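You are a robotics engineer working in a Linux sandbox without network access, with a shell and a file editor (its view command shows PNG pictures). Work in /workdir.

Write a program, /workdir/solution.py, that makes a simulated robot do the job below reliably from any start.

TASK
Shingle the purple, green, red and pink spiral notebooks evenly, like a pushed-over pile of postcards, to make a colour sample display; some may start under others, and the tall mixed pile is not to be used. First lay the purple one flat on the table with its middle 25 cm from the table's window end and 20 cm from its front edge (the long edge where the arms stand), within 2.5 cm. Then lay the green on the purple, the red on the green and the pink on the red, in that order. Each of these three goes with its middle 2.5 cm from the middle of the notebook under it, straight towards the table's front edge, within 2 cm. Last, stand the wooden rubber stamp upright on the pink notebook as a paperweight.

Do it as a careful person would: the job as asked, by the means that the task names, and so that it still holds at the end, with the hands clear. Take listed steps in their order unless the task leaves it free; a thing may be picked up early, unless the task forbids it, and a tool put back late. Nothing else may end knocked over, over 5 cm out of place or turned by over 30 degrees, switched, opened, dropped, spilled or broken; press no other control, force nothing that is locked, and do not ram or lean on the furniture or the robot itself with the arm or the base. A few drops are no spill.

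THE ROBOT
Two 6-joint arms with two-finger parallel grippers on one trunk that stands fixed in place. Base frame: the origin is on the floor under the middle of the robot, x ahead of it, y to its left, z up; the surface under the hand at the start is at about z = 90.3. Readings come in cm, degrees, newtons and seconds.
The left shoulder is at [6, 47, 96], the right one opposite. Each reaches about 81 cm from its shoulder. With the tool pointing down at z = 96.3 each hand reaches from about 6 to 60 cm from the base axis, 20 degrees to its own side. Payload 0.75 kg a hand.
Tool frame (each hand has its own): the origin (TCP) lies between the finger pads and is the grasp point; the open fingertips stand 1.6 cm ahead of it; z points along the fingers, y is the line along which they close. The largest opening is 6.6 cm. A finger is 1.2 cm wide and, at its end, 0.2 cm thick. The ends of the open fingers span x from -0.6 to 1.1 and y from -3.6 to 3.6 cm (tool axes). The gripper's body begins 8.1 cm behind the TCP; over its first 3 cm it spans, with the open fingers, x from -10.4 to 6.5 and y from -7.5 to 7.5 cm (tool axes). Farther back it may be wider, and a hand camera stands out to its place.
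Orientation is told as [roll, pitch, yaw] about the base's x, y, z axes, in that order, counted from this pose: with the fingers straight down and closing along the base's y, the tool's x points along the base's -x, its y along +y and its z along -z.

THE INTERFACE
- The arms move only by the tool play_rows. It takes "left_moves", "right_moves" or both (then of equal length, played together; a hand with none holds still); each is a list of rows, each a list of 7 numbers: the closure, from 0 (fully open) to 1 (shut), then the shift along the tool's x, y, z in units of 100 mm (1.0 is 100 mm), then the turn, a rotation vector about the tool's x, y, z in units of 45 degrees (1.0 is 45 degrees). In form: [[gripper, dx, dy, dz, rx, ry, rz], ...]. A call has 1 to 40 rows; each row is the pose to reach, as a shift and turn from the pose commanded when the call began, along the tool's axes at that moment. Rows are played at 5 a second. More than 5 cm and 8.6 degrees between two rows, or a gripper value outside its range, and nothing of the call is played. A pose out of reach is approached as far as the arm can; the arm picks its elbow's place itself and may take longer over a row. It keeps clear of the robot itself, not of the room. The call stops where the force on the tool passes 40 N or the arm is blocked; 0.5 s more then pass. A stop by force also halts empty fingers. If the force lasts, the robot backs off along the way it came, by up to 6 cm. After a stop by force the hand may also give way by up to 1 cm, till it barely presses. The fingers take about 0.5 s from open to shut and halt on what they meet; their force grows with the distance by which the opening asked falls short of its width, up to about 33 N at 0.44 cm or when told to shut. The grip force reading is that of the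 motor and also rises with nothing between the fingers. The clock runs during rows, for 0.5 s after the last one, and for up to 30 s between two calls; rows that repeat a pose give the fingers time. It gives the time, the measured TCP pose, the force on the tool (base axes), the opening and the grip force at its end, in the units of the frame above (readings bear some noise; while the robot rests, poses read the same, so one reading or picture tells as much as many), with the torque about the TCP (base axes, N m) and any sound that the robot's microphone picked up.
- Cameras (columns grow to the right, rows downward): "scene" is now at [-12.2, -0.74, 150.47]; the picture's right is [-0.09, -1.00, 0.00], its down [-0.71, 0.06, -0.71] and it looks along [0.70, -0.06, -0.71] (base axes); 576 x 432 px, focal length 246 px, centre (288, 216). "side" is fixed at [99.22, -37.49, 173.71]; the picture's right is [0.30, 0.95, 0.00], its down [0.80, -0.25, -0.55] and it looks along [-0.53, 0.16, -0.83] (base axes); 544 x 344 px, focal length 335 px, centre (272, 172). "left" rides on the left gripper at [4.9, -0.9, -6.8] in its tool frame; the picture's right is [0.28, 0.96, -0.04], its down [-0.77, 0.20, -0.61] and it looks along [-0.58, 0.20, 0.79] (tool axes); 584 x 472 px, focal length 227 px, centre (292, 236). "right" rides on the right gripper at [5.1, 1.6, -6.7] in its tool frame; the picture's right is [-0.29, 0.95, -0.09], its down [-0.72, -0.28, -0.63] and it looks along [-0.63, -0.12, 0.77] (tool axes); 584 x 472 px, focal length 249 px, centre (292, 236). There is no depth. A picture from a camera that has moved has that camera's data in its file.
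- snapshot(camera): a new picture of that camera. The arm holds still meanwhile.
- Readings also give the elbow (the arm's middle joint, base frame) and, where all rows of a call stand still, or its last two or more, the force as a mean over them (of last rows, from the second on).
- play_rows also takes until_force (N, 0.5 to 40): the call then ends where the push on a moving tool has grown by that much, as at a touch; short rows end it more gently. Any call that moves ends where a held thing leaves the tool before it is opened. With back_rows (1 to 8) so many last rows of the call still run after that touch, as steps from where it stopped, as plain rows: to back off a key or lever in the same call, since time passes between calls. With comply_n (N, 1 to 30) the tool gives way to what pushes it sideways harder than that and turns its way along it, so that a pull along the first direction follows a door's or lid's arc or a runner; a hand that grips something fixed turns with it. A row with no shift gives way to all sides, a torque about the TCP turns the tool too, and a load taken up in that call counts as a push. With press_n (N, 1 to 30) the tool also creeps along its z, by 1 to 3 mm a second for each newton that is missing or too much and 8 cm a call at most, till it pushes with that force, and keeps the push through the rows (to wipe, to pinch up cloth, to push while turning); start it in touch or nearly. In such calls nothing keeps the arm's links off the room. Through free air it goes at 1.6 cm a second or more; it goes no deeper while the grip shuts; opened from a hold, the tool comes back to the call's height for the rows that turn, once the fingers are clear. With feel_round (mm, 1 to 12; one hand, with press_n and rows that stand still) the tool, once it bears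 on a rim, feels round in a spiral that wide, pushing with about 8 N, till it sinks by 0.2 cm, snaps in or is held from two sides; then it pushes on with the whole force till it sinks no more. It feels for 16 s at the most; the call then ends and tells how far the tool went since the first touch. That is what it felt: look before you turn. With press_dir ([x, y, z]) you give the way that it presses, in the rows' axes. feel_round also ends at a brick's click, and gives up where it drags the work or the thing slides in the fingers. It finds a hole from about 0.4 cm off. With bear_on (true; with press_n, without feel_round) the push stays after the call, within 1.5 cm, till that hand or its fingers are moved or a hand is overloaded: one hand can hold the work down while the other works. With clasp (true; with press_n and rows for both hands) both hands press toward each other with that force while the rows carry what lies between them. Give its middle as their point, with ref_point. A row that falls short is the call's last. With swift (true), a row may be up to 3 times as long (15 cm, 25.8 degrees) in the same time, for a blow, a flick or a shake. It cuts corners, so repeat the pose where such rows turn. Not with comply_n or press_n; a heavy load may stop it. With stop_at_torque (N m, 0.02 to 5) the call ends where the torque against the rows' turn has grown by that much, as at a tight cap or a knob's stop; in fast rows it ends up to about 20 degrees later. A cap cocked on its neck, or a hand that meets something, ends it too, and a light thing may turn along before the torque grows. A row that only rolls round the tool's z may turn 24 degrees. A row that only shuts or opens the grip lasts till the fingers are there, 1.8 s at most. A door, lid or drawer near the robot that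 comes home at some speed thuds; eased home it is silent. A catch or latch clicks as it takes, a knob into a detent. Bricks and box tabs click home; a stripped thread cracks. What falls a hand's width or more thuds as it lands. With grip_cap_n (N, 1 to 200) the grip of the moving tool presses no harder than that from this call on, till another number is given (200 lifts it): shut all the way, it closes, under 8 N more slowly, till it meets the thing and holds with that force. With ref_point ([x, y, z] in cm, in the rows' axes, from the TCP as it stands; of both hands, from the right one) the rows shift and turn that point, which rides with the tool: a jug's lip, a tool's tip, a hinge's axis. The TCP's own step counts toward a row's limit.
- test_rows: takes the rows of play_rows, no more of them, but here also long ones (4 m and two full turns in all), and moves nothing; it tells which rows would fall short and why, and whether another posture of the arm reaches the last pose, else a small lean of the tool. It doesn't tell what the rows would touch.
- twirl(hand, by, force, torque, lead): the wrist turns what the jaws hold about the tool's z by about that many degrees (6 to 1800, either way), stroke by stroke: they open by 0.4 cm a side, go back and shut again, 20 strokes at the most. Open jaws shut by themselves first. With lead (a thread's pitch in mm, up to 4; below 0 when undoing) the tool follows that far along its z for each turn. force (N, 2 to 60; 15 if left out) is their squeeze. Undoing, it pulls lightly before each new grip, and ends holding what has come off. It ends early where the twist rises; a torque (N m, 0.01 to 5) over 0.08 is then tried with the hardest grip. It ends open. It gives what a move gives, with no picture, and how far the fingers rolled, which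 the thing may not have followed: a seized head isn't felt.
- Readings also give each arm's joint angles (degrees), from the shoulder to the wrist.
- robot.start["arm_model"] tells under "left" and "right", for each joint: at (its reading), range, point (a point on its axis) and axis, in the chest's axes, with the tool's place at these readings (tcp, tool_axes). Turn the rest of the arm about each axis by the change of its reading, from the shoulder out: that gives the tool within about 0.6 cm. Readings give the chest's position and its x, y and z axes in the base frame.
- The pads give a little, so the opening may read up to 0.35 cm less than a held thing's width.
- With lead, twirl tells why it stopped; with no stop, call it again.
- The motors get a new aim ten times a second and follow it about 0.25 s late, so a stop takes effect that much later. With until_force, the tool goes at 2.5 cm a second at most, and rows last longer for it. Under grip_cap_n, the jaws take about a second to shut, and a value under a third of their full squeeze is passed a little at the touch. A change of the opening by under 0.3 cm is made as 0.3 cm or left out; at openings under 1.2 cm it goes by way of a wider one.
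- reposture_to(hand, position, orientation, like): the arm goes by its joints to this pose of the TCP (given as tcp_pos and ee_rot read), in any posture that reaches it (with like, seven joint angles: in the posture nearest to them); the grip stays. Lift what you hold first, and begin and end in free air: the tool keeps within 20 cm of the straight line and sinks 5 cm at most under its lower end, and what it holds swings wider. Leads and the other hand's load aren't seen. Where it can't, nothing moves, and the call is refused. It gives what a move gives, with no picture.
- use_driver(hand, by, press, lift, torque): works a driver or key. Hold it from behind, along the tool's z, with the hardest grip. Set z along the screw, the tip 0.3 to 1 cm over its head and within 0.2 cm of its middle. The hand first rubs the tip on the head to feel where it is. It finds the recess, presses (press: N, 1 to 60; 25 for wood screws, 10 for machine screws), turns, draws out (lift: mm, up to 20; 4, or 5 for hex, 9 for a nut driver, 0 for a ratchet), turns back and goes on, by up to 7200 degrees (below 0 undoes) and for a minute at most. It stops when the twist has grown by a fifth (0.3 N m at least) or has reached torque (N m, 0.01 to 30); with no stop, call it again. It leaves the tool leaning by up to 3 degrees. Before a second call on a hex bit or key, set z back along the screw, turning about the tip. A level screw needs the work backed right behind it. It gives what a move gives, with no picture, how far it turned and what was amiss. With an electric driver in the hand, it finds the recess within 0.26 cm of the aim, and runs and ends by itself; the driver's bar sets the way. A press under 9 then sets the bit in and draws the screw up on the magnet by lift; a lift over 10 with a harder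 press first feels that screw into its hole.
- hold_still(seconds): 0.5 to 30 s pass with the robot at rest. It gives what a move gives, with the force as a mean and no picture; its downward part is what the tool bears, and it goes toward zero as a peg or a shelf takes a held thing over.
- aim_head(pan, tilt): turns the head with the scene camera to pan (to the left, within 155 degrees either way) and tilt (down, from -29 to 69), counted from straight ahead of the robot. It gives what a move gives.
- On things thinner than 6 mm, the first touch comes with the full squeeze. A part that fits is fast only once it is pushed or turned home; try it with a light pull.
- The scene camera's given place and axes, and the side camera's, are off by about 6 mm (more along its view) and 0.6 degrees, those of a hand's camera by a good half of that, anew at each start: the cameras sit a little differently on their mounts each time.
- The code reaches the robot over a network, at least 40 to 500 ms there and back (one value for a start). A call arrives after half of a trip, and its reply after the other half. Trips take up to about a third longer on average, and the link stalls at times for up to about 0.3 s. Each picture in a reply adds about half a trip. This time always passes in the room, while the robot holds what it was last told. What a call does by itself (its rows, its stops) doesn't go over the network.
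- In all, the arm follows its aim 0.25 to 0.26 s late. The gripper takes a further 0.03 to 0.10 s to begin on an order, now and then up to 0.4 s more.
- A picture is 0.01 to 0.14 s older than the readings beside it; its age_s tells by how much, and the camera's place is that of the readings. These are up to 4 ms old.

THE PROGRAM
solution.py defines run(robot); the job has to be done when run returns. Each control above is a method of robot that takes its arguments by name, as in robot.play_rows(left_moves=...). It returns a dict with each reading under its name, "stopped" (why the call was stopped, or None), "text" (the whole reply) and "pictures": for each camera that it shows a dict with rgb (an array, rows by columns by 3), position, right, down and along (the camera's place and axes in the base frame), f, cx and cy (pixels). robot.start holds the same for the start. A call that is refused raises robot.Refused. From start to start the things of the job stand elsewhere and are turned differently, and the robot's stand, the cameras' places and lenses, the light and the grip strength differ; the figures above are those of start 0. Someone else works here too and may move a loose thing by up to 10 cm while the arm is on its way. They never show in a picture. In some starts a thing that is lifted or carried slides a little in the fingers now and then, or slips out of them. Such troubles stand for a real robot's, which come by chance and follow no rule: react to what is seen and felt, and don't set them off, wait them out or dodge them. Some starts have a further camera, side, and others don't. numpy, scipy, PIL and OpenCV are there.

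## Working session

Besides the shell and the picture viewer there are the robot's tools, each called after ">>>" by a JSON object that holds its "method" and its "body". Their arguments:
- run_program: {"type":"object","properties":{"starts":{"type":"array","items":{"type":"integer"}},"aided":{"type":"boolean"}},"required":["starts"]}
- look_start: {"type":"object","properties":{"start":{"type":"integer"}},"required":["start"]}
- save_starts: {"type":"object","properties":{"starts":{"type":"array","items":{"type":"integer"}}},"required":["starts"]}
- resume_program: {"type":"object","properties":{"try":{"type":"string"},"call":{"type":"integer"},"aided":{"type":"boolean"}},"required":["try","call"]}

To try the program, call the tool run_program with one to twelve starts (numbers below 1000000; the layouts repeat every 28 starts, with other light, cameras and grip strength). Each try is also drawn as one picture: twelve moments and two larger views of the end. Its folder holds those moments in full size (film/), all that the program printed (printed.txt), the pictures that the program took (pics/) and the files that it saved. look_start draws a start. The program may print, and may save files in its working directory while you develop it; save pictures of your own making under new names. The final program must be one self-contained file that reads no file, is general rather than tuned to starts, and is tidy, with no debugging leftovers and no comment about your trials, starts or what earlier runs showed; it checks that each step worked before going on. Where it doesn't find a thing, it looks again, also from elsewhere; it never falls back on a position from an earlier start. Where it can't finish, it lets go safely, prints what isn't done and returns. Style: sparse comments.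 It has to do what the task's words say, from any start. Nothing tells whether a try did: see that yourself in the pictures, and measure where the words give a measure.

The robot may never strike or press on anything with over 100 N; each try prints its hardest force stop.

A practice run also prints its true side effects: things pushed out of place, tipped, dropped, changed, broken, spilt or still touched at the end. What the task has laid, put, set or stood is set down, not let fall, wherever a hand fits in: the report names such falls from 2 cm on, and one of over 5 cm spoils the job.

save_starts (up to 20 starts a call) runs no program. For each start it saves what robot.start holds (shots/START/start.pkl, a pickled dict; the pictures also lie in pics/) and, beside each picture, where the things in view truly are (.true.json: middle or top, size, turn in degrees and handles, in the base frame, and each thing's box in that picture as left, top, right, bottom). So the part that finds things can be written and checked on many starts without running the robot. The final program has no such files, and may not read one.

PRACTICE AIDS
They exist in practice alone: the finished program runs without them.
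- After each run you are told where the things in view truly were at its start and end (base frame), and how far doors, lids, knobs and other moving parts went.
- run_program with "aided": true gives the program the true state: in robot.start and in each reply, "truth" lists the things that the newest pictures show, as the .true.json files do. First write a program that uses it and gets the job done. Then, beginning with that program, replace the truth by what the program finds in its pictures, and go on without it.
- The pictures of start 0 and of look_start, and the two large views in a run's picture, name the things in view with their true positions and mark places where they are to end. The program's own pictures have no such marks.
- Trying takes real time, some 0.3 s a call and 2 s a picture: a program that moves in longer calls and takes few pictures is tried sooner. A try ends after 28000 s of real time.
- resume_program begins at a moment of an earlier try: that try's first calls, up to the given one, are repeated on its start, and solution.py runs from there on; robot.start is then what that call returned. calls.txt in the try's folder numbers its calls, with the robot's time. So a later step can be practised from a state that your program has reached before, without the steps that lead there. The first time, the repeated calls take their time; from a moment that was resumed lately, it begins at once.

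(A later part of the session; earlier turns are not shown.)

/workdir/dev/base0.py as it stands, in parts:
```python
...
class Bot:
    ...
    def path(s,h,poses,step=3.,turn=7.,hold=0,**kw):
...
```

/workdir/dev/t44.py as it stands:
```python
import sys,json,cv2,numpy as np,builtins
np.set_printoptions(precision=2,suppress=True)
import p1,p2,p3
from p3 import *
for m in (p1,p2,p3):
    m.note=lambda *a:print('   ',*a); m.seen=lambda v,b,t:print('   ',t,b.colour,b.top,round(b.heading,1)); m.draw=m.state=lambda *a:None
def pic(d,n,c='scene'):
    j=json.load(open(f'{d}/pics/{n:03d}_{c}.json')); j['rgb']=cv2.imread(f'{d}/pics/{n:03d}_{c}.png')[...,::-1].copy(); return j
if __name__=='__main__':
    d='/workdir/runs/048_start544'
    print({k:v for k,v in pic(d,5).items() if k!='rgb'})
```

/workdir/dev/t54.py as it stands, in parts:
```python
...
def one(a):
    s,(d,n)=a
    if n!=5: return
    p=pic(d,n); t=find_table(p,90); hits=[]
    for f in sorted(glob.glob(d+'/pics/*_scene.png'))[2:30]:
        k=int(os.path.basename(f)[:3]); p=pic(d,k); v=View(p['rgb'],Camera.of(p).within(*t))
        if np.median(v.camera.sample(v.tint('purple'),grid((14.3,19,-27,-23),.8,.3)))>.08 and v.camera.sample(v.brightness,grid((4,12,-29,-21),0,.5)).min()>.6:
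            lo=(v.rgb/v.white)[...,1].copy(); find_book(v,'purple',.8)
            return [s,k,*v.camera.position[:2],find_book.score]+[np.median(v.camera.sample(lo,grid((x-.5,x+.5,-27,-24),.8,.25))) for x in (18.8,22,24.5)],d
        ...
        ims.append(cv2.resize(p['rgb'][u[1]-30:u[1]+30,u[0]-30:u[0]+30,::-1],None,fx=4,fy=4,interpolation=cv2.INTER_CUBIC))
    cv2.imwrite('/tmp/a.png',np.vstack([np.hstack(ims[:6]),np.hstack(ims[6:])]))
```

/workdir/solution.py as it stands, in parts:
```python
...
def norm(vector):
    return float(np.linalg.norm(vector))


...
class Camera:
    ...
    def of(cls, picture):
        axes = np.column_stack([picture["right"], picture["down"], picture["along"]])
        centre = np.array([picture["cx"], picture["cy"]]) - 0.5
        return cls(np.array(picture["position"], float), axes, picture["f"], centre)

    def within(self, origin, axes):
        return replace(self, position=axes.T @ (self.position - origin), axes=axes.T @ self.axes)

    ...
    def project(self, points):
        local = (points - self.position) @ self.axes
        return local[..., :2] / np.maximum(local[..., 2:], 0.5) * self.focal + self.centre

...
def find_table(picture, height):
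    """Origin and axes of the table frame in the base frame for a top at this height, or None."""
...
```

>>> {"method": "run_program", "body": {"starts": [556,557,558,559,560,561,562,563,564,565,566,567]}}

```text
start 556: the program ran to its end; ended at 438 s after 266 calls; force stops 0; side effects: none; picture: runs/066_start556/film.png
truly, at the start (base frame, cm): spiral notebook middle [36.9, -27.6, 91.0], turned -97.0 degrees; packing table window end top [54.3, -16.4, 89.9], turned -97.0 degrees; spiral notebook middle [38.4, -27.8, 90.2], turned -97.0 degrees; spiral notebook middle [40.1, -0.8, 91.0], turned -97.0 degrees; spiral notebook middle [41.6, -0.6, 90.2], turned -97.0 degrees; rubber stamp middle [57.5, -39.1, 93.8], turned -24.0 degrees; notebook cover middle [40.1, -0.6, 91.4], turned to -0.0 degrees (shut 0.0, open 185.0); notebook cover middle [36.9, -27.4, 91.4], turned to -0.0 degrees (shut 0.0, open 185.0); notebook cover middle [41.6, -0.8, 90.6], turned to -0.0 degrees (shut 0.0, open 185.0); notebook cover middle [38.4, -27.6, 90.6], turned to -0.0 degrees (shut 0.0, open 185.0); tape reel middle [37.7, -61.2, 97.2], turned to 0.1 degrees (shut 0.0, open 360.0); tape dispenser middle [35.7, -60.9, 94.5], turned -97.0 degrees; wire nippers middle [57.8, -49.4, 90.4], turned -98.0 degrees; nipper handle middle [55.9, -53.1, 90.4], turned to -0.0 degrees (shut 0.0, open 16.0); notebook cover middle [58.2, -66.5, 94.6], turned to -0.0 degrees (shut 0.0, open 185.0); spiral notebook middle [58.2, -66.3, 94.2], turned -90.0 degrees
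truly, at the end (base frame, cm): spiral notebook middle [46.7, -15.8, 90.2], turned -95.0 degrees; packing table window end top [54.3, -16.4, 89.9], turned -97.0 degrees; spiral notebook middle [44.3, -16.1, 91.0], turned -93.0 degrees; spiral notebook middle [41.8, -16.0, 91.8], turned -93.0 degrees; spiral notebook middle [39.4, -15.5, 92.6], turned -93.0 degrees; rubber stamp middle [41.7, -16.4, 97.0], turned 7.0 degrees; tape end middle [32.4, -60.5, 100.4], its own corners [[28.2, -58.8, 98.7], [27.9, -61.2, 98.7], [36.5, -62.2, 102.4], [36.8, -59.9, 102.4]], 100% lying open; tape reel middle [37.7, -61.2, 97.2], turned to 0.1 degrees (shut 0.0, open 360.0); tape dispenser middle [35.7, -60.9, 94.5], turned -97.0 degrees; wire nippers middle [57.8, -49.4, 90.4], turned -98.0 degrees; nipper handle middle [55.9, -53.1, 90.4], turned to -0.0 degrees (shut 0.0, open 16.0); notebook cover middle [39.4, -15.7, 93.0], turned to -0.0 degrees (shut 0.0, open 185.0); notebook cover middle [41.8, -15.8, 92.2], turned to -0.0 degrees (shut 0.0, open 185.0); notebook cover middle [44.3, -15.9, 91.4], turned to -0.0 degrees (shut 0.0, open 185.0); notebook cover middle [58.2, -66.5, 94.6], turned to -0.0 degrees (shut 0.0, open 185.0); spiral notebook middle [58.2, -66.3, 94.2], turned -90.0 degrees
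truly, parts that move: notebook cover turns from 0 (shut) to 185 (open) degrees: -0 at the start, -0 to -0 on the way, -0 at the end; notebook cover turns from 0 (shut) to 185 (open) degrees: -0 at the start, -0 to -0 on the way, -0 at the end; notebook cover turns from 0 (shut) to 185 (open) degrees: -0 at the start, -0 to -0 on the way, -0 at the end; notebook cover turns from 0 (shut) to 185 (open) degrees: -0 at the start, -0 to -0 on the way, -0 at the end; tape reel turns from 0 (shut) to 360 (open) degrees: 0.1 at the start, 0.1 to 0.1 on the way, 0.1 at the end; nipper handle turns from 0 (shut) to 16 (open) degrees: -0 at the start, -0 to -0 on the way, -0 at the end; notebook cover turns from 0 (shut) to 185 (open) degrees: -0 at the start, -0 to -0 on the way, -0 at the end; notebook cover turns from 0 (shut) to 185 (open) degrees: -0 at the start, -0 to -0 on the way, -0 at the end
Done.

start 557: the program ran to its end; ended at 338 s after 266 calls; force stops 0; side effects: none; picture: runs/066_start557/film.png
truly, at the start (base frame, cm): spiral notebook middle [34.3, -11.6, 91.8], turned -89.0 degrees; packing table window end top [50.1, 1.8, 90.7], turned -89.0 degrees; spiral notebook middle [35.8, -11.5, 91.0], turned -89.0 degrees; spiral notebook middle [33.9, 15.4, 91.8], turned -89.0 degrees; spiral notebook middle [35.4, 15.8, 91.0], turned -89.0 degrees; rubber stamp middle [55.2, -20.3, 94.6], turned -160.0 degrees; notebook cover middle [34.3, -11.4, 92.2], turned to -0.0 degrees (shut 0.0, open 185.0); notebook cover middle [33.9, 15.6, 92.2], turned to -0.0 degrees (shut 0.0, open 185.0); notebook cover middle [35.8, -11.4, 91.4], turned to -0.0 degrees (shut 0.0, open 185.0); notebook cover middle [35.4, 15.6, 91.4],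 turned to -0.0 degrees (shut 0.0, open 185.0); tape reel middle [39.4, -44.8, 98.0], turned to 0.1 degrees (shut 0.0, open 360.0); tape dispenser middle [37.4, -44.8, 95.3], turned -90.0 degrees; nipper handle middle [51.8, -36.9, 91.2], turned to -0.0 degrees (shut 0.0, open 16.0); wire nippers middle [55.3, -34.6, 91.2], turned -127.0 degrees; ink pad middle [65.8, 13.6, 91.5], turned -107.0 degrees
truly, at the end (base frame, cm): spiral notebook middle [41.8, 0.5, 91.0], turned -85.0 degrees; packing table window end top [50.1, 1.8, 90.7], turned -89.0 degrees; spiral notebook middle [39.9, 0.2, 91.8], turned -88.0 degrees; spiral notebook middle [37.4, 0.7, 92.6], turned -94.0 degrees; spiral notebook middle [35.7, 1.5, 93.4], turned -93.0 degrees; rubber stamp middle [36.4, 0.8, 97.8], turned -132.0 degrees; tape end middle [34.0, -44.8, 101.3], its own corners [[29.7, -43.7, 99.6], [29.7, -46.1, 99.6], [38.3, -46.0, 103.2], [38.3, -43.6, 103.2]], 100% lying open; tape reel middle [39.4, -44.8, 98.0], turned to 0.1 degrees (shut 0.0, open 360.0); tape dispenser middle [37.4, -44.8, 95.3], turned -90.0 degrees; nipper handle middle [51.8, -36.9, 91.2], turned to -0.0 degrees (shut 0.0, open 16.0); wire nippers middle [55.3, -34.6, 91.2], turned -127.0 degrees; wrapping film sheet middle [36.5, -68.7, 90.8], its own corners [[24.2, -51.6, 90.8], [23.2, -85.0, 90.8], [48.8, -85.8, 90.8], [49.8, -52.4, 90.8]], 100% lying open; wrapping film sheet middle [36.6, -68.8, 90.7], its own corners [[24.2, -51.8, 90.7], [23.4, -85.2, 90.7], [49.0, -85.8, 90.7], [49.8, -52.4, 90.7]], 100% lying open; wrapping film sheet middle [36.7, -69.0, 90.7], its own corners [[24.2, -52.1, 90.7], [23.6, -85.5, 90.7], [49.2, -85.9, 90.7], [49.8, -52.5, 90.7]], 100% lying open; notebook cover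 middle [58.7, -53.9, 96.2], turned to -0.0 degrees (shut 0.0, open 185.0); notebook cover middle [60.5, -47.4, 95.4], turned to -0.0 degrees (shut 0.0, open 185.0)
truly, parts that move: notebook cover turns from 0 (shut) to 185 (open) degrees: -0 at the start, -0 to -0 on the way, -0 at the end; notebook cover turns from 0 (shut) to 185 (open) degrees: -0 at the start, -0 to -0 on the way, -0 at the end; notebook cover turns from 0 (shut) to 185 (open) degrees: -0 at the start, -0 to -0 on the way, -0 at the end; notebook cover turns from 0 (shut) to 185 (open) degrees: -0 at the start, -0 to -0 on the way, -0 at the end; tape reel turns from 0 (shut) to 360 (open) degrees: 0.1 at the start, 0.1 to 0.1 on the way, 0.1 at the end; nipper handle turns from 0 (shut) to 16 (open) degrees: -0 at the start, -0 to -0 on the way, -0 at the end; notebook cover turns from 0 (shut) to 185 (open) degrees: -0 at the start, -0 to -0 on the way, -0 at the end; notebook cover turns from 0 (shut) to 185 (open) degrees: -0 at the start, -0 to -0 on the way, -0 at the end
Done.

start 558: the program ran to its end; ended at 350 s after 255 calls; force stops 0; side effects: none; picture: runs/066_start558/film.png
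truly, at the start (base frame, cm): spiral notebook middle [36.4, -22.7, 91.1], turned -88.0 degrees; packing table window end top [52.0, -9.0, 90.0], turned -88.0 degrees; spiral notebook middle [37.9, -22.7, 90.3], turned -88.0 degrees; spiral notebook middle [35.5, 4.2, 91.1], turned -88.0 degrees; spiral notebook middle [37.0, 4.6, 90.3], turned -88.0 degrees; rubber stamp middle [52.4, -22.5, 93.9], turned 175.0 degrees; notebook cover middle [35.5, 4.4, 91.5], turned to -0.0 degrees (shut 0.0, open 185.0); notebook cover middle [37.0, 4.5, 90.7], turned to -0.0 degrees (shut 0.0, open 185.0); notebook cover middle [36.4, -22.6, 91.5], turned to -0.0 degrees (shut 0.0, open 185.0); notebook cover middle [37.9, -22.5, 90.7], turned to -0.0 degrees (shut 0.0, open 185.0); tape end middle [36.9, -56.0, 100.5], its own corners [[32.5, -54.9, 98.8], [32.5, -57.3, 98.8], [41.2, -57.1, 102.5], [41.1, -54.7, 102.5]], 100% lying open; tape reel middle [42.3, -55.8, 97.3], turned to 0.1 degrees (shut 0.0, open 360.0); tape dispenser middle [40.3, -55.9, 94.6], turned -88.0 degrees; marker pen middle [66.3, -15.9, 90.9], turned -37.0 degrees; nipper handle middle [56.1, -46.5, 90.5], turned to -0.0 degrees (shut 0.0, open 16.0); wire nippers middle [59.9, -44.8, 90.5], turned -138.0 degrees
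truly, at the end (base frame, cm): spiral notebook middle [43.8, -9.4, 90.3], turned -86.0 degrees; packing table window end top [52.0, -9.0, 90.0], turned -88.0 degrees; spiral notebook middle [41.6, -9.7, 91.1], turned -86.0 degrees; spiral notebook middle [39.1, -9.8, 91.9], turned -87.0 degrees; spiral notebook middle [36.5, -9.6, 92.7], turned -87.0 degrees; rubber stamp middle [38.5, -10.0, 97.1], turned -164.0 degrees; tape end middle [36.9, -56.0, 100.5], its own corners [[32.5, -54.9, 98.8], [32.5, -57.3, 98.8], [41.2, -57.1, 102.5], [41.1, -54.7, 102.5]], 100% lying open; tape reel middle [42.3, -55.8, 97.3], turned to 0.1 degrees (shut 0.0, open 360.0); tape dispenser middle [40.3, -55.9, 94.6], turned -88.0 degrees; nipper handle middle [56.1, -46.5, 90.5], turned to -0.0 degrees (shut 0.0, open 16.0); notebook cover middle [36.5, -9.7, 93.1], turned to -0.0 degrees (shut 0.0, open 185.0); wire nippers middle [59.9, -44.8, 90.5], turned -138.0 degrees; notebook cover middle [39.1, -9.6, 92.3], turned to -0.0 degrees (shut 0.0, open 185.0); notebook cover middle [41.6, -9.5, 91.5], turned to -0.0 degrees (shut 0.0, open 185.0); notebook cover middle [43.8, -9.3, 90.7], turned to -0.0 degrees (shut 0.0, open 185.0); notebook cover middle [63.4, -58.0, 94.7], turned to -0.0 degrees (shut 0.0, open 185.0)
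truly, parts that move: notebook cover turns from 0 (shut) to 185 (open) degrees: -0 at the start, -0 to -0 on the way, -0 at the end; notebook cover turns from 0 (shut) to 185 (open) degrees: -0 at the start, -0 to -0 on the way, -0 at the end; notebook cover turns from 0 (shut) to 185 (open) degrees: -0 at the start, -0 to -0 on the way, -0 at the end; notebook cover turns from 0 (shut) to 185 (open) degrees: -0 at the start, -0 to -0 on the way, -0 at the end; tape reel turns from 0 (shut) to 360 (open) degrees: 0.1 at the start, 0.1 to 0.1 on the way, 0.1 at the end; nipper handle turns from 0 (shut) to 16 (open) degrees: -0 at the start, -0 to -0 on the way, -0 at the end; notebook cover turns from 0 (shut) to 185 (open) degrees: -0 at the start, -0 to -0 on the way, -0 at the end; notebook cover turns from 0 (shut) to 185 (open) degrees: -0 at the start, -0 to -0 on the way, -0 at the end
Done.

start 559: the program ran to its end; ended at 338 s after 245 calls; force stops 0; side effects: none; picture: runs/066_start559/film.png
truly, at the start (base frame, cm): spiral notebook middle [39.0, -21.3, 91.2], turned -84.0 degrees; packing table window end top [53.6, -6.6, 90.1], turned -84.0 degrees; spiral notebook middle [40.5, -21.2, 90.4], turned -84.0 degrees; spiral notebook middle [36.4, 5.6, 91.2], turned -84.0 degrees; spiral notebook middle [37.8, 6.1, 90.4], turned -84.0 degrees; rubber stamp middle [54.5, -21.1, 94.0], turned 83.0 degrees; notebook cover middle [36.4, 5.7, 91.6], turned to -0.0 degrees (shut 0.0, open 185.0); notebook cover middle [39.0, -21.1, 91.6], turned to -0.0 degrees (shut 0.0, open 185.0); notebook cover middle [37.8, 5.9, 90.8], turned to -0.0 degrees (shut 0.0, open 185.0); notebook cover middle [40.5, -21.0, 90.8], turned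 to -0.0 degrees (shut 0.0, open 185.0); tape end middle [41.6, -54.5, 100.6], its own corners [[37.1, -53.7, 98.9], [37.3, -56.1, 98.9], [45.9, -55.3, 102.6], [45.7, -52.9, 102.6]], 100% lying open; tape reel middle [46.9, -54.0, 97.4], turned to 0.1 degrees (shut 0.0, open 360.0); tape dispenser middle [44.9, -54.2, 94.7], turned -85.0 degrees; wire nippers middle [70.9, -40.1, 90.6], turned -78.0 degrees; marker pen middle [71.6, -13.2, 91.0], turned -72.0 degrees
truly, at the end (base frame, cm): spiral notebook middle [46.0, -8.0, 90.4], turned -81.0 degrees; packing table window end top [53.6, -6.6, 90.1], turned -84.0 degrees; spiral notebook middle [44.1, -8.5, 91.2], turned -82.0 degrees; spiral notebook middle [41.5, -8.8, 92.0], turned -82.0 degrees; spiral notebook middle [39.4, -8.6, 92.8], turned -82.0 degrees; rubber stamp middle [40.5, -9.0, 97.2], turned 103.0 degrees; tape reel middle [46.9, -54.0, 97.4], turned to 0.1 degrees (shut 0.0, open 360.0); tape dispenser middle [44.9, -54.2, 94.7], turned -85.0 degrees; notebook cover middle [39.4, -8.8, 93.2], turned to -0.0 degrees (shut 0.0, open 185.0); notebook cover middle [41.5, -8.6, 92.4], turned to -0.0 degrees (shut 0.0, open 185.0); notebook cover middle [44.1, -8.3, 91.6], turned to -0.0 degrees (shut 0.0, open 185.0); notebook cover middle [46.0, -7.8, 90.8], turned to -0.0 degrees (shut 0.0, open 185.0)
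truly, parts that move: notebook cover turns from 0 (shut) to 185 (open) degrees: -0 at the start, -0 to -0 on the way, -0 at the end; notebook cover turns from 0 (shut) to 185 (open) degrees: -0 at the start, -0 to -0 on the way, -0 at the end; notebook cover turns from 0 (shut) to 185 (open) degrees: -0 at the start, -0 to -0 on the way, -0 at the end; notebook cover turns from 0 (shut) to 185 (open) degrees: -0 at the start, -0 to -0 on the way, -0 at the end; tape reel turns from 0 (shut) to 360 (open) degrees: 0.1 at the start, 0.1 to 0.1 on the way, 0.1 at the end; nipper handle turns from 0 (shut) to 16 (open) degrees: -0 at the start, -0 to -0 on the way, -0 at the end; notebook cover turns from 0 (shut) to 185 (open) degrees: -0 at the start, -0 to -0 on the way, -0 at the end; notebook cover turns from 0 (shut) to 185 (open) degrees: -0 at the start, -0 to -0 on the way, -0 at the end
Done.

start 560: the program ran to its end; ended at 379 s after 290 calls; force stops 0; side effects: none; picture: runs/066_start560/film.png
truly, at the start (base frame, cm): spiral notebook middle [39.7, -28.6, 91.5], turned -91.0 degrees; packing table window end top [55.8, -15.6, 90.3], turned -91.0 degrees; spiral notebook middle [41.2, -28.7, 90.7], turned -91.0 degrees; spiral notebook middle [40.0, -1.6, 91.5], turned -91.0 degrees; spiral notebook middle [41.5, -1.3, 90.7], turned -91.0 degrees; rubber stamp middle [63.3, -20.6, 94.2], turned -87.0 degrees; notebook cover middle [40.0, -1.5, 91.9], turned to -0.0 degrees (shut 0.0, open 185.0); notebook cover middle [41.5, -1.5, 91.1], turned to -0.0 degrees (shut 0.0, open 185.0); notebook cover middle [39.7, -28.5, 91.9], turned to -0.0 degrees (shut 0.0, open 185.0); notebook cover middle [41.2, -28.5, 91.1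], turned to -0.0 degrees (shut 0.0, open 185.0); tape end middle [38.7, -61.9, 100.9], its own corners [[34.3, -60.6, 99.2], [34.3, -63.0, 99.2], [43.0, -63.1, 102.9], [43.0, -60.7, 102.9]], 100% lying open; tape reel middle [44.0, -62.0, 97.7], turned to 0.1 degrees (shut 0.0, open 360.0); tape dispenser middle [42.0, -61.9, 94.9], turned -91.0 degrees; wire nippers middle [61.8, -48.1, 90.8], turned -94.0 degrees
truly, at the end (base frame, cm): spiral notebook middle [48.0, -15.1, 90.7], turned -89.0 degrees; packing table window end top [55.8, -15.6, 90.3], turned -91.0 degrees; spiral notebook middle [45.7, -14.9, 91.5], turned -88.0 degrees; spiral notebook middle [43.2, -15.1, 92.3], turned -89.0 degrees; spiral notebook middle [40.7, -14.7, 93.1], turned -88.0 degrees; rubber stamp middle [42.6, -15.1, 97.4], turned -72.0 degrees; tape end middle [38.7, -61.9, 100.9], its own corners [[34.3, -60.6, 99.2], [34.3, -63.0, 99.2], [43.0, -63.1, 102.9], [43.0, -60.7, 102.9]], 100% lying open; tape reel middle [44.0, -62.0, 97.7], turned to 0.1 degrees (shut 0.0, open 360.0); tape dispenser middle [42.0, -61.9, 94.9], turned -91.0 degrees; notebook cover middle [40.7, -14.9, 93.5], turned to -0.0 degrees (shut 0.0, open 185.0); notebook cover middle [43.2, -14.9, 92.7], turned to -0.0 degrees (shut 0.0, open 185.0); notebook cover middle [45.7, -14.7, 91.9], turned to -0.0 degrees (shut 0.0, open 185.0); notebook cover middle [48.0, -14.9, 91.1], turned to -0.0 degrees (shut 0.0, open 185.0); wire nippers middle [61.8, -48.1, 90.8], turned -94.0 degrees; nipper handle middle [60.2, -51.9, 90.8], turned to -0.0 degrees (shut 0.0, open 16.0)
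truly, parts that move: notebook cover turns from 0 (shut) to 185 (open) degrees: -0 at the start, -0 to -0 on the way, -0 at the end; notebook cover turns from 0 (shut) to 185 (open) degrees: -0 at the start, -0 to -0 on the way, -0 at the end; notebook cover turns from 0 (shut) to 185 (open) degrees: -0 at the start, -0 to -0 on the way, -0 at the end; notebook cover turns from 0 (shut) to 185 (open) degrees: -0 at the start, -0 to -0 on the way, -0 at the end; tape reel turns from 0 (shut) to 360 (open) degrees: 0.1 at the start, 0.1 to 0.1 on the way, 0.1 at the end; nipper handle turns from 0 (shut) to 16 (open) degrees: -0 at the start, -0 to -0 on the way, -0 at the end; notebook cover turns from 0 (shut) to 185 (open) degrees: -0 at the start, -0 to -0 on the way, -0 at the end; notebook cover turns from 0 (shut) to 185 (open) degrees: -0 at the start, -0 to -0 on the way, -0 at the end
Setback: the right arm stopped: stopped in row 11 (right hand): the held thing left the tool; the commanded pose is now the measured one
Done.

start 561: the program ran to its end; ended at 390 s after 249 calls; force stops 0; side effects: none; picture: runs/066_start561/film.png
truly, at the start (base frame, cm): spiral notebook middle [38.4, -21.7, 91.6], turned -88.0 degrees; packing table window end top [54.0, -8.1, 90.5], turned -88.0 degrees; spiral notebook middle [39.9, -21.7, 90.8], turned -88.0 degrees; spiral notebook middle [37.6, 5.3, 91.6], turned -88.0 degrees; spiral notebook middle [39.1, 5.7, 90.8], turned -88.0 degrees; rubber stamp middle [58.8, -10.6, 94.4], turned -28.0 degrees; notebook cover middle [37.6, 5.4, 92.0], turned to -0.0 degrees (shut 0.0, open 185.0); notebook cover middle [39.1, 5.5, 91.2], turned to -0.0 degrees (shut 0.0, open 185.0);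 notebook cover middle [38.4, -21.5, 92.0], turned to -0.0 degrees (shut 0.0, open 185.0); notebook cover middle [39.9, -21.5, 91.2], turned to -0.0 degrees (shut 0.0, open 185.0); tape reel middle [44.0, -54.9, 97.8], turned to 0.1 degrees (shut 0.0, open 360.0); tape dispenser middle [42.0, -54.9, 95.1], turned -89.0 degrees; wire nippers middle [64.9, -40.0, 91.0], turned -119.0 degrees; nipper handle middle [61.8, -42.8, 91.0], turned to -0.0 degrees (shut 0.0, open 16.0)
truly, at the end (base frame, cm): spiral notebook middle [46.2, -8.6, 90.8], turned -85.0 degrees; packing table window end top [54.0, -8.1, 90.5], turned -88.0 degrees; spiral notebook middle [44.1, -8.9, 91.6], turned -84.0 degrees; spiral notebook middle [41.5, -9.1, 92.4], turned -86.0 degrees; spiral notebook middle [38.9, -8.9, 93.2], turned -84.0 degrees; rubber stamp middle [41.0, -9.1, 97.5], turned -15.0 degrees; tape end middle [38.6, -55.0, 101.0], its own corners [[34.2, -53.9, 99.3], [34.3, -56.3, 99.3], [43.0, -56.1, 103.0], [42.9, -53.7, 103.0]], 100% lying open; tape reel middle [44.0, -54.9, 97.8], turned to 0.1 degrees (shut 0.0, open 360.0); tape dispenser middle [42.0, -54.9, 95.1], turned -89.0 degrees; notebook cover middle [38.9, -9.1, 93.6], turned to -0.0 degrees (shut 0.0, open 185.0); nipper handle middle [61.8, -42.8, 91.0], turned to -0.0 degrees (shut 0.0, open 16.0); notebook cover middle [41.5, -9.0, 92.8], turned to -0.0 degrees (shut 0.0, open 185.0); wire nippers middle [64.9, -40.0, 91.0], turned -119.0 degrees; notebook cover middle [44.1, -8.8, 92.0], turned to -0.0 degrees (shut 0.0, open 185.0); notebook cover middle [65.1, -57.1, 95.2], turned to -0.0 degrees (shut 0.0, open 185.0); spiral notebook middle [65.1, -57.0, 94.8], turned -82.0 degrees
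truly, parts that move: notebook cover turns from 0 (shut) to 185 (open) degrees: -0 at the start, -0 to -0 on the way, -0 at the end; notebook cover turns from 0 (shut) to 185 (open) degrees: -0 at the start, -0 to -0 on the way, -0 at the end; notebook cover turns from 0 (shut) to 185 (open) degrees: -0 at the start, -0 to -0 on the way, -0 at the end; notebook cover turns from 0 (shut) to 185 (open) degrees: -0 at the start, -0 to -0 on the way, -0 at the end; tape reel turns from 0 (shut) to 360 (open) degrees: 0.1 at the start, 0.1 to 0.1 on the way, 0.1 at the end; nipper handle turns from 0 (shut) to 16 (open) degrees: -0 at the start, -0 to -0 on the way, -0 at the end; notebook cover turns from 0 (shut) to 185 (open) degrees: -0 at the start, -0 to -0 on the way, -0 at the end; notebook cover turns from 0 (shut) to 185 (open) degrees: -0 at the start, -0 to -0 on the way, -0 at the end
Done.

start 562: the program ran to its end; ended at 392 s after 243 calls; force stops 0; side effects: none; picture: runs/066_start562/film.png
truly, at the start (base frame, cm): spiral notebook middle [34.7, -21.6, 91.6], turned -92.0 degrees; packing table window end top [51.1, -9.0, 90.4], turned -92.0 degrees; spiral notebook middle [36.2, -21.6, 90.8], turned -92.0 degrees; spiral notebook middle [35.7, 5.4, 91.6], turned -92.0 degrees; spiral notebook middle [37.2, 5.7, 90.8], turned -92.0 degrees; rubber stamp middle [60.9, -31.4, 94.3], turned -70.0 degrees; notebook cover middle [35.7, 5.6, 92.0], turned to -0.0 degrees (shut 0.0, open 185.0); notebook cover middle [37.2, 5.5, 91.2], turned to -0.0 degrees (shut 0.0, open 185.0); notebook cover middle [34.7, -21.4, 92.0], turned to -0.0 degrees (shut 0.0, open 185.0); notebook cover middle [36.2, -21.5, 91.2], turned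 to -0.0 degrees (shut 0.0, open 185.0); tape end middle [32.7, -54.8, 101.0], its own corners [[28.4, -53.4, 99.3], [28.3, -55.8, 99.3], [37.0, -56.2, 103.0], [37.1, -53.8, 103.0]], 100% lying open; tape reel middle [38.1, -55.0, 97.8], turned to 0.1 degrees (shut 0.0, open 360.0); nipper handle middle [53.3, -44.0, 90.9], turned to -0.0 degrees (shut 0.0, open 16.0); tape dispenser middle [36.1, -54.9, 95.0], turned -92.0 degrees; wire nippers middle [56.9, -42.0, 90.9], turned -132.0 degrees
truly, at the end (base frame, cm): spiral notebook middle [43.2, -8.7, 90.8], turned -91.0 degrees; packing table window end top [51.1, -9.0, 90.4], turned -92.0 degrees; spiral notebook middle [40.8, -8.8, 91.6], turned -92.0 degrees; spiral notebook middle [38.3, -8.5, 92.4], turned -92.0 degrees; spiral notebook middle [36.0, -8.1, 93.2], turned -92.0 degrees; rubber stamp middle [38.1, -8.9, 97.5], turned -37.0 degrees; tape end middle [32.7, -54.8, 101.0], its own corners [[28.4, -53.4, 99.3], [28.3, -55.8, 99.3], [37.0, -56.2, 103.0], [37.1, -53.8, 103.0]], 100% lying open; tape reel middle [38.1, -55.0, 97.8], turned to 0.1 degrees (shut 0.0, open 360.0); tape dispenser middle [36.1, -54.9, 95.0], turned -92.0 degrees; nipper handle middle [53.3, -44.0, 90.9], turned to -0.0 degrees (shut 0.0, open 16.0); wire nippers middle [56.9, -42.0, 90.9], turned -132.0 degrees; notebook cover middle [59.0, -58.7, 95.2], turned to -0.0 degrees (shut 0.0, open 185.0); spiral notebook middle [59.0, -58.5, 94.8], turned -86.0 degrees; notebook cover middle [58.8, -59.1, 94.4], turned to -0.0 degrees (shut 0.0, open 185.0); spiral notebook middle [58.8, -59.3, 94.0], turned -85.0 degrees; notebook cover middle [58.8, -59.0, 93.6], turned to -0.0 degrees (shut 0.0, open 185.0)
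truly, parts that move: notebook cover turns from 0 (shut) to 185 (open) degrees: -0 at the start, -0 to -0 on the way, -0 at the end; notebook cover turns from 0 (shut) to 185 (open) degrees: -0 at the start, -0 to -0 on the way, -0 at the end; notebook cover turns from 0 (shut) to 185 (open) degrees: -0 at the start, -0 to -0 on the way, -0 at the end; notebook cover turns from 0 (shut) to 185 (open) degrees: -0 at the start, -0 to -0 on the way, -0 at the end; tape reel turns from 0 (shut) to 360 (open) degrees: 0.1 at the start, 0.1 to 0.1 on the way, 0.1 at the end; nipper handle turns from 0 (shut) to 16 (open) degrees: -0 at the start, -0 to -0 on the way, -0 at the end; notebook cover turns from 0 (shut) to 185 (open) degrees: -0 at the start, -0 to -0 on the way, -0 at the end; notebook cover turns from 0 (shut) to 185 (open) degrees: -0 at the start, -0 to -0 on the way, -0 at the end
Done.

start 563: the program ran to its end; ended at 327 s after 245 calls; force stops 0; side effects: none; picture: runs/066_start563/film.png
truly, at the start (base frame, cm): spiral notebook middle [35.1, -28.2, 90.9], turned -92.0 degrees; packing table window end top [51.6, -15.7, 89.7], turned -92.0 degrees; spiral notebook middle [36.6, -28.2, 90.1], turned -92.0 degrees; spiral notebook middle [36.2, -1.2, 90.9], turned -92.0 degrees; spiral notebook middle [37.7, -0.9, 90.1], turned -92.0 degrees; rubber stamp middle [56.4, -21.2, 93.6], turned -64.0 degrees; notebook cover middle [36.2, -1.0, 91.3], turned to -0.0 degrees (shut 0.0, open 185.0); notebook cover middle [37.7, -1.1, 90.5], turned to -0.0 degrees (shut 0.0, open 185.0); tape end middle [33.1, -61.4, 100.3], its own corners [[28.8, -60.0, 98.6], [28.7, -62.4, 98.6], [37.3, -62.8, 102.3], [37.4, -60.4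, 102.3]], 100% lying open; notebook cover middle [35.1, -28.0, 91.3], turned to -0.0 degrees (shut 0.0, open 185.0); notebook cover middle [36.6, -28.1, 90.5], turned to -0.0 degrees (shut 0.0, open 185.0); tape reel middle [38.5, -61.6, 97.1], turned to 0.1 degrees (shut 0.0, open 360.0); tape dispenser middle [36.5, -61.5, 94.3], turned -93.0 degrees; wire nippers middle [55.7, -52.2, 90.2], turned -110.0 degrees; nipper handle middle [53.1, -55.4, 90.2], turned to -0.0 degrees (shut 0.0, open 16.0); notebook cover middle [59.4, -65.3, 94.4], turned to -0.0 degrees (shut 0.0, open 185.0)
truly, at the end (base frame, cm): spiral notebook middle [43.9, -16.3, 90.1], turned -87.0 degrees; packing table window end top [51.6, -15.7, 89.7], turned -92.0 degrees; spiral notebook middle [41.6, -16.5, 90.9], turned -89.0 degrees; spiral notebook middle [38.9, -16.3, 91.7], turned -88.0 degrees; spiral notebook middle [36.6, -15.8, 92.4], turned -89.0 degrees; rubber stamp middle [38.7, -16.1, 96.8], turned -48.0 degrees; tape end middle [33.1, -61.4, 100.3], its own corners [[28.8, -60.0, 98.6], [28.7, -62.4, 98.6], [37.3, -62.8, 102.3], [37.4, -60.4, 102.3]], 100% lying open; tape reel middle [38.5, -61.6, 97.1], turned to 0.1 degrees (shut 0.0, open 360.0); tape dispenser middle [36.5, -61.5, 94.3], turned -93.0 degrees; nipper handle middle [53.1, -55.4, 90.2], turned to -0.0 degrees (shut 0.0, open 16.0); wire nippers middle [55.7, -52.2, 90.2], turned -110.0 degrees; notebook cover middle [36.6, -16.0, 92.8], turned to -0.0 degrees (shut 0.0, open 185.0); notebook cover middle [38.9, -16.2, 92.1], turned to -0.0 degrees (shut 0.0, open 185.0); notebook cover middle [41.6, -16.3, 91.3], turned to -0.0 degrees (shut 0.0, open 185.0); notebook cover middle [43.9, -16.1, 90.5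], turned to -0.0 degrees (shut 0.0, open 185.0); notebook cover middle [59.4, -65.3, 94.4], turned to -0.0 degrees (shut 0.0, open 185.0)
truly, parts that move: notebook cover turns from 0 (shut) to 185 (open) degrees: -0 at the start, -0 to -0 on the way, -0 at the end; notebook cover turns from 0 (shut) to 185 (open) degrees: -0 at the start, -0 to -0 on the way, -0 at the end; notebook cover turns from 0 (shut) to 185 (open) degrees: -0 at the start, -0 to -0 on the way, -0 at the end; notebook cover turns from 0 (shut) to 185 (open) degrees: -0 at the start, -0 to -0 on the way, -0 at the end; tape reel turns from 0 (shut) to 360 (open) degrees: 0.1 at the start, 0.1 to 0.1 on the way, 0.1 at the end; nipper handle turns from 0 (shut) to 16 (open) degrees: -0 at the start, -0 to -0 on the way, -0 at the end; notebook cover turns from 0 (shut) to 185 (open) degrees: -0 at the start, -0 to -0 on the way, -0 at the end; notebook cover turns from 0 (shut) to 185 (open) degrees: -0 at the start, -0 to -0 on the way, -0 at the end
Done.

start 564: the program ran to its end; ended at 321 s after 247 calls; force stops 0; side effects: none; picture: runs/066_start564/film.png
truly, at the start (base frame, cm): spiral notebook middle [41.2, -25.7, 92.0], turned -94.0 degrees; packing table window end top [58.2, -13.8, 90.9], turned -94.0 degrees; spiral notebook middle [42.7, -25.8, 91.2], turned -94.0 degrees; spiral notebook middle [43.2, 1.2, 92.0], turned -94.0 degrees; spiral notebook middle [44.8, 1.4, 91.2], turned -94.0 degrees; rubber stamp middle [67.7, -21.7, 94.8], turned -32.0 degrees; notebook cover middle [43.3, 1.4, 92.4], turned to -0.0 degrees (shut 0.0, open 185.0); notebook cover middle [44.8, 1.2, 91.6], turned to -0.0 degrees (shut 0.0, open 185.0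); notebook cover middle [41.2, -25.6, 92.4], turned to -0.0 degrees (shut 0.0, open 185.0); notebook cover middle [42.7, -25.7, 91.6], turned to -0.0 degrees (shut 0.0, open 185.0); tape end middle [38.0, -58.8, 101.4], its own corners [[33.8, -57.3, 99.7], [33.6, -59.7, 99.7], [42.2, -60.4, 103.4], [42.4, -58.0, 103.4]], 100% lying open; tape reel middle [43.4, -59.3, 98.2], turned to 0.1 degrees (shut 0.0, open 360.0); tape dispenser middle [41.4, -59.1, 95.5], turned -95.0 degrees
truly, at the end (base frame, cm): spiral notebook middle [50.3, -14.0, 91.2], turned -92.0 degrees; packing table window end top [58.2, -13.8, 90.9], turned -94.0 degrees; spiral notebook middle [48.2, -14.1, 92.0], turned -92.0 degrees; spiral notebook middle [46.0, -13.9, 92.8], turned -92.0 degrees; spiral notebook middle [43.4, -13.2, 93.6], turned -91.0 degrees; rubber stamp middle [45.5, -13.6, 98.0], turned -14.0 degrees; tape end middle [38.0, -58.8, 101.4], its own corners [[33.8, -57.3, 99.7], [33.6, -59.7, 99.7], [42.2, -60.4, 103.4], [42.4, -58.0, 103.4]], 100% lying open; tape reel middle [43.4, -59.3, 98.2], turned to 0.1 degrees (shut 0.0, open 360.0); tape dispenser middle [41.4, -59.1, 95.5], turned -95.0 degrees; notebook cover middle [43.4, -13.4, 94.0], turned to -0.0 degrees (shut 0.0, open 185.0); wire nippers middle [62.3, -52.5, 91.4], turned -77.0 degrees; notebook cover middle [46.0, -13.7, 93.2], turned to -0.0 degrees (shut 0.0, open 185.0); nipper handle middle [61.9, -56.7, 91.4], turned to -0.0 degrees (shut 0.0, open 16.0); notebook cover middle [48.2, -13.9, 92.4], turned to -0.0 degrees (shut 0.0, open 185.0); notebook cover middle [50.3, -13.8, 91.6], turned to -0.0 degrees (shut 0.0, open 185.0); notebook cover middle [64.1, -63.7, 95.6], turned to -0.0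 degrees (shut 0.0, open 185.0)
truly, parts that move: notebook cover turns from 0 (shut) to 185 (open) degrees: -0 at the start, -0 to -0 on the way, -0 at the end; notebook cover turns from 0 (shut) to 185 (open) degrees: -0 at the start, -0 to -0 on the way, -0 at the end; notebook cover turns from 0 (shut) to 185 (open) degrees: -0 at the start, -0 to -0 on the way, -0 at the end; notebook cover turns from 0 (shut) to 185 (open) degrees: -0 at the start, -0 to -0 on the way, -0 at the end; tape reel turns from 0 (shut) to 360 (open) degrees: 0.1 at the start, 0.1 to 0.1 on the way, 0.1 at the end; nipper handle turns from 0 (shut) to 16 (open) degrees: -0 at the start, -0 to -0 on the way, -0 at the end; notebook cover turns from 0 (shut) to 185 (open) degrees: -0 at the start, -0 to -0 on the way, -0 at the end; notebook cover turns from 0 (shut) to 185 (open) degrees: -0 at the start, -0 to -0 on the way, -0 at the end
Done.

start 565: the program ran to its end; ended at 440 s after 244 calls; force stops 0; side effects: none; picture: runs/066_start565/film.png
truly, at the start (base frame, cm): spiral notebook middle [38.6, -22.4, 91.6], turned -87.0 degrees; packing table window end top [53.9, -8.4, 90.5], turned -87.0 degrees; spiral notebook middle [40.1, -22.3, 90.8], turned -87.0 degrees; spiral notebook middle [37.1, 4.6, 91.6], turned -87.0 degrees; spiral notebook middle [38.6, 5.0, 90.8], turned -87.0 degrees; rubber stamp middle [59.1, -26.4, 94.4], turned 80.0 degrees; notebook cover middle [38.6, -22.2, 92.0], turned to -0.0 degrees (shut 0.0, open 185.0); notebook cover middle [37.1, 4.7, 92.0], turned to -0.0 degrees (shut 0.0, open 185.0); notebook cover middle [40.1, -22.1, 91.2], turned to -0.0 degrees (shut 0.0, open 185.0); notebook cover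 middle [38.6, 4.8, 91.2], turned to -0.0 degrees (shut 0.0, open 185.0); tape reel middle [45.1, -55.4, 97.9], turned to 0.1 degrees (shut 0.0, open 360.0); wire nippers middle [61.7, -39.0, 91.0], turned -116.0 degrees; nipper handle middle [58.8, -42.0, 91.0], turned to -0.0 degrees (shut 0.0, open 16.0); tape dispenser middle [43.1, -55.5, 95.1], turned -87.0 degrees; ink pad middle [70.1, -4.2, 91.3], turned -38.0 degrees
truly, at the end (base frame, cm): spiral notebook middle [45.6, -9.0, 90.8], turned -86.0 degrees; packing table window end top [53.9, -8.4, 90.5], turned -87.0 degrees; spiral notebook middle [43.9, -9.4, 91.6], turned -84.0 degrees; spiral notebook middle [41.5, -9.7, 92.4], turned -85.0 degrees; spiral notebook middle [39.2, -9.7, 93.2], turned -83.0 degrees; rubber stamp middle [40.4, -9.9, 97.6], turned 107.0 degrees; tape reel middle [45.1, -55.4, 97.9], turned to 0.1 degrees (shut 0.0, open 360.0); tape dispenser middle [43.1, -55.5, 95.1], turned -87.0 degrees; notebook cover middle [39.2, -9.9, 93.6], turned to -0.0 degrees (shut 0.0, open 185.0); nipper handle middle [58.8, -42.0, 91.0], turned to -0.0 degrees (shut 0.0, open 16.0); notebook cover middle [41.5, -9.6, 92.8], turned to -0.0 degrees (shut 0.0, open 185.0); wire nippers middle [61.7, -39.0, 91.0], turned -116.0 degrees; notebook cover middle [43.8, -9.2, 92.0], turned to -0.0 degrees (shut 0.0, open 185.0); notebook cover middle [45.5, -8.8, 91.2], turned to -0.0 degrees (shut 0.0, open 185.0)
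truly, parts that move: notebook cover turns from 0 (shut) to 185 (open) degrees: -0 at the start, -0 to -0 on the way, -0 at the end; notebook cover turns from 0 (shut) to 185 (open) degrees: -0 at the start, -0 to -0 on the way, -0 at the end; notebook cover turns from 0 (shut) to 185 (open) degrees: -0 at the start, -0 to -0 on the way, -0 at the end; notebook cover turns from 0 (shut) to 185 (open) degrees: -0 at the start, -0 to -0 on the way, -0 at the end; tape reel turns from 0 (shut) to 360 (open) degrees: 0.1 at the start, 0.1 to 0.1 on the way, 0.1 at the end; nipper handle turns from 0 (shut) to 16 (open) degrees: -0 at the start, -0 to -0 on the way, -0 at the end; notebook cover turns from 0 (shut) to 185 (open) degrees: -0 at the start, -0 to -0 on the way, -0 at the end; notebook cover turns from 0 (shut) to 185 (open) degrees: -0 at the start, -0 to -0 on the way, -0 at the end
Done.

start 566: the program ran to its end; ended at 323 s after 238 calls; force stops 0; side effects: none; picture: runs/066_start566/film.png
truly, at the start (base frame, cm): spiral notebook middle [36.8, -25.8, 90.6], turned -92.0 degrees; packing table window end top [53.3, -13.2, 89.5], turned -92.0 degrees; spiral notebook middle [38.3, -25.8, 89.8], turned -92.0 degrees; spiral notebook middle [37.8, 1.2, 90.6], turned -92.0 degrees; spiral notebook middle [39.3, 1.5, 89.8], turned -92.0 degrees; rubber stamp middle [64.4, -22.6, 93.4], turned 103.0 degrees; notebook cover middle [36.8, -25.6, 91.0], turned to -0.0 degrees (shut 0.0, open 185.0); notebook cover middle [38.3, -25.6, 90.2], turned to -0.0 degrees (shut 0.0, open 185.0); notebook cover middle [37.8, 1.4, 91.0], turned to -0.0 degrees (shut 0.0, open 185.0); notebook cover middle [39.3, 1.3, 90.2], turned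 to -0.0 degrees (shut 0.0, open 185.0); tape end middle [34.9, -59.0, 100.1], its own corners [[30.5, -57.6, 98.4], [30.4, -60.0, 98.4], [39.1, -60.3, 102.0], [39.2, -57.9, 102.0]], 100% lying open; tape reel middle [40.2, -59.2, 96.9], turned to 0.1 degrees (shut 0.0, open 360.0); tape dispenser middle [38.2, -59.1, 94.1], turned -92.0 degrees; wire nippers middle [59.0, -46.2, 90.0], turned -87.0 degrees
truly, at the end (base frame, cm): spiral notebook middle [45.3, -12.9, 89.8], turned -90.0 degrees; packing table window end top [53.3, -13.2, 89.5], turned -92.0 degrees; spiral notebook middle [43.1, -13.0, 90.6], turned -90.0 degrees; spiral notebook middle [40.9, -13.2, 91.4], turned -91.0 degrees; spiral notebook middle [38.5, -12.8, 92.2], turned -91.0 degrees; rubber stamp middle [40.5, -12.9, 96.6], turned 125.0 degrees; tape end middle [34.9, -59.0, 100.1], its own corners [[30.5, -57.6, 98.4], [30.4, -60.0, 98.4], [39.1, -60.3, 102.0], [39.2, -57.9, 102.0]], 100% lying open; tape reel middle [40.2, -59.2, 96.9], turned to 0.1 degrees (shut 0.0, open 360.0); tape dispenser middle [38.2, -59.1, 94.1], turned -92.0 degrees; notebook cover middle [38.5, -13.0, 92.6], turned to -0.0 degrees (shut 0.0, open 185.0); wire nippers middle [59.0, -46.2, 90.0], turned -87.0 degrees; nipper handle middle [57.8, -50.2, 90.0], turned to -0.0 degrees (shut 0.0, open 16.0); notebook cover middle [40.9, -13.0, 91.8], turned to -0.0 degrees (shut 0.0, open 185.0); notebook cover middle [43.1, -12.9, 91.0], turned to -0.0 degrees (shut 0.0, open 185.0); notebook cover middle [45.3, -12.7, 90.2], turned to -0.0 degrees (shut 0.0, open 185.0); notebook cover middle [61.1, -62.9, 94.2], turned to -0.0 degrees (shut 0.0, open 185.0)
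truly, parts that move: notebook cover turns from 0 (shut) to 185 (open) degrees: -0 at the start, -0 to -0 on the way, -0 at the end; notebook cover turns from 0 (shut) to 185 (open) degrees: -0 at the start, -0 to -0 on the way, -0 at the end; notebook cover turns from 0 (shut) to 185 (open) degrees: -0 at the start, -0 to -0 on the way, -0 at the end; notebook cover turns from 0 (shut) to 185 (open) degrees: -0 at the start, -0 to -0 on the way, -0 at the end; tape reel turns from 0 (shut) to 360 (open) degrees: 0.1 at the start, 0.1 to 0.1 on the way, 0.1 at the end; nipper handle turns from 0 (shut) to 16 (open) degrees: -0 at the start, -0 to -0 on the way, -0 at the end; notebook cover turns from 0 (shut) to 185 (open) degrees: -0 at the start, -0 to -0 on the way, -0 at the end; notebook cover turns from 0 (shut) to 185 (open) degrees: -0 at the start, -0 to -0 on the way, -0 at the end
Done.

start 567: the program ran to its end; ended at 419 s after 272 calls; force stops 0; side effects: none; picture: runs/066_start567/film.png
truly, at the start (base frame, cm): spiral notebook middle [42.8, -3.0, 91.3], turned -91.0 degrees; packing table window end top [59.1, 9.9, 90.2], turned -91.0 degrees; spiral notebook middle [44.3, -3.0, 90.5], turned -91.0 degrees; spiral notebook middle [43.3, 24.0, 91.3], turned -91.0 degrees; spiral notebook middle [44.8, 24.3, 90.5], turned -91.0 degrees; rubber stamp middle [60.4, -10.6, 94.1], turned -59.0 degrees; notebook cover middle [42.8, -2.8, 91.7], turned to -0.0 degrees (shut 0.0, open 185.0); notebook cover middle [44.3, -2.8, 90.9], turned to -0.0 degrees (shut 0.0, open 185.0); notebook cover middle [43.3, 24.2, 91.7], turned to -0.0 degrees (shut 0.0, open 185.0); notebook cover middle [44.8, 24.2, 90.9], turned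 to -0.0 degrees (shut 0.0, open 185.0); tape dispenser middle [45.0, -36.3, 94.8], turned -91.0 degrees; tape reel middle [46.9, -36.3, 97.5], turned to 0.1 degrees (shut 0.0, open 360.0)
truly, at the end (base frame, cm): spiral notebook middle [50.8, 10.0, 90.5], turned -93.0 degrees; packing table window end top [59.1, 9.9, 90.2], turned -91.0 degrees; spiral notebook middle [48.6, 10.1, 91.3], turned -93.0 degrees; spiral notebook middle [45.9, 10.2, 92.1], turned -92.0 degrees; spiral notebook middle [43.0, 10.6, 92.9], turned -93.0 degrees; rubber stamp middle [46.0, 10.2, 97.2], turned -39.0 degrees; tape end middle [41.6, -36.2, 100.7], its own corners [[37.2, -34.9, 99.0], [37.2, -37.3, 99.0], [45.9, -37.5, 102.7], [45.9, -35.1, 102.7]], 100% lying open; tape reel middle [46.9, -36.3, 97.5], turned to 0.1 degrees (shut 0.0, open 360.0); tape dispenser middle [45.0, -36.3, 94.8], turned -91.0 degrees; wrapping film sheet middle [43.3, -60.1, 90.2], its own corners [[31.6, -42.7, 90.2], [29.5, -76.0, 90.2], [55.0, -77.6, 90.2], [57.1, -44.2, 90.2]], 100% lying open; wrapping film sheet middle [43.4, -60.2, 90.2], its own corners [[31.5, -42.9, 90.2], [29.7, -76.2, 90.2], [55.3, -77.6, 90.2], [57.1, -44.3, 90.2]], 100% lying open; wrapping film sheet middle [43.5, -60.5, 90.2], its own corners [[31.5, -43.2, 90.2], [29.9, -76.5, 90.2], [55.5, -77.8, 90.2], [57.1, -44.4, 90.2]], 100% lying open; notebook cover middle [43.0, 10.4, 93.3], turned to -0.0 degrees (shut 0.0, open 185.0); notebook cover middle [45.9, 10.3, 92.5], turned to -0.0 degrees (shut 0.0, open 185.0); notebook cover middle [66.0, -46.1, 95.7], turned to -0.0 degrees (shut 0.0, open 185.0); spiral notebook middle [66.1, -46.2, 95.3], turned -63.0 degrees
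truly, parts that move: notebook cover turns from 0 (shut) to 185 (open) degrees: -0 at the start, -0 to -0 on the way, -0 at the end; notebook cover turns from 0 (shut) to 185 (open) degrees: -0 at the start, -0 to -0 on the way, -0 at the end; notebook cover turns from 0 (shut) to 185 (open) degrees: -0 at the start, -0 to -0 on the way, -0 at the end; notebook cover turns from 0 (shut) to 185 (open) degrees: -0 at the start, -0 to -0 on the way, -0 at the end; tape reel turns from 0 (shut) to 360 (open) degrees: 0.1 at the start, 0.1 to 0.1 on the way, 0.1 at the end; notebook cover turns from 0 (shut) to 185 (open) degrees: -0 at the start, -0 to -0 on the way, -0 at the end; notebook cover turns from 0 (shut) to 185 (open) degrees: -0 at the start, -0 to -0 on the way, -0 at the end; nipper handle turns from 0 (shut) to 16 (open) degrees: -0 at the start, -0 to -0 on the way, -0 at the end
Done.
```

```bash
cd /workdir/dev; cp ../solution.py final_66.py; cat > meas.py <<'EOF'
import sys,numpy as np
for l in sys.stdin:
    v=np.array(l.split(),float); s,yaw=int(v[0]),np.radians(v[1]+90); P=v[2:].reshape(-1,2); u=np.array([np.cos(yaw),np.sin(yaw)])
    print(s,np.round([np.linalg.norm(P[i+1]-P[i]+(8 if i==0 else 2.5)*u) for i in range(4)],1),end=' | ')
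EOF
python3 meas.py <<'EOF'
556 -97 54.3 -16.4 46.7 -15.8 44.3 -16.1 41.8 -16.0 39.4 -15.5
557 -89 50.1 1.8 41.8 0.5 39.9 0.2 37.4 0.7 35.7 1.5
558 -88 52.0 -9.0 43.8 -9.4 41.6 -9.7 39.1 -9.8 36.5 -9.6
559 -84 53.6 -6.6 46.0 -8.0 44.1 -8.5 41.5 -8.8 39.4 -8.6
560 -91 55.8 -15.6 48.0 -15.1 45.7 -14.9 43.2 -15.1 40.7 -14.7
561 -88 54.0 -8.1 46.2 -8.6 44.1 -8.9 41.5 -9.1 38.9 -8.9
562 -92 51.1 -9.0 43.2 -8.7 40.8 -8.8 38.3 -8.5 36.0 -8.1
563 -92 51.6 -15.7 43.9 -16.3 41.6 -16.5 38.9 -16.3 36.6 -15.8
564 -94 58.2 -13.8 50.3 -14.0 48.2 -14.1 46.0 -13.9 43.4 -13.2
565 -87 53.9 -8.4 45.6 -9.0 43.9 -9.4 41.5 -9.7 39.2 -9.7
566 -92 53.3 -13.2 45.3 -12.9 43.1 -13.0 40.9 -13.2 38.5 -12.8
567 -91 59.1 9.9 50.8 10.0 48.6 10.1 45.9 10.2 43.0 10.6
EOF
cat > ends.py <<'EOF'
from t49 import *
ims=[]
for d in sorted(glob.glob(f'/workdir/runs/{int(sys.argv[1]):03d}_*')):
    k=int(os.path.basename(sorted(glob.glob(d+'/pics/*_scene.png'))[-1])[:3]); p=pic(d,k); t=find_table(pic(d,5),90)
    u=Camera.of(p).within(*t).project(np.array([16,-25,3.])).astype(int)
    im=cv2.resize(p['rgb'][u[1]-35:u[1]+35,u[0]-30:u[0]+30,::-1],None,fx=3.5,fy=3.5,interpolation=cv2.INTER_CUBIC); cv2.putText(im,d.split('start')[1],(3,14),0,.5,(0,0,0),2); ims.append(im)
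while len(ims)%6: ims.append(0*ims[0])
cv2.imwrite('/tmp/a.png',np.vstack([np.hstack(ims[i:i+6]) for i in range(0,len(ims),6)]))
EOF
python3 ends.py 66; grep -n -i "left the tool\|thud" ../runs/066_start560/calls.txt ../runs/066_start560/printed.txt | cut -c1-160
```

```text
556 [0.5 0.6 0.2 0.2] | 557 [1.2 0.7 0.5 1.2] | 558 [0.2 0.4 0.  0.3] | 559 [0.7 0.6 0.1 0.6] | 560 [0.4 0.3 0.2 0.4] | 561 [0.3 0.5 0.2 0.3] | 562 [0.1 0.2 0.2 0.4] | 563 [0.9 0.3 0.2 0.5] | 564 [0.8 0.5 0.3 0.5] | 565 [0.4 0.8 0.2 0.2] | 566 [0.  0.4 0.4 0.3] | 567 [0.3 0.3 0.2 0.5] | ../runs/066_start560/printed.txt:1:Setback: the right arm stopped: stopped in row 11 (right hand): the held thing left the tool; the commanded pose is now the m
```

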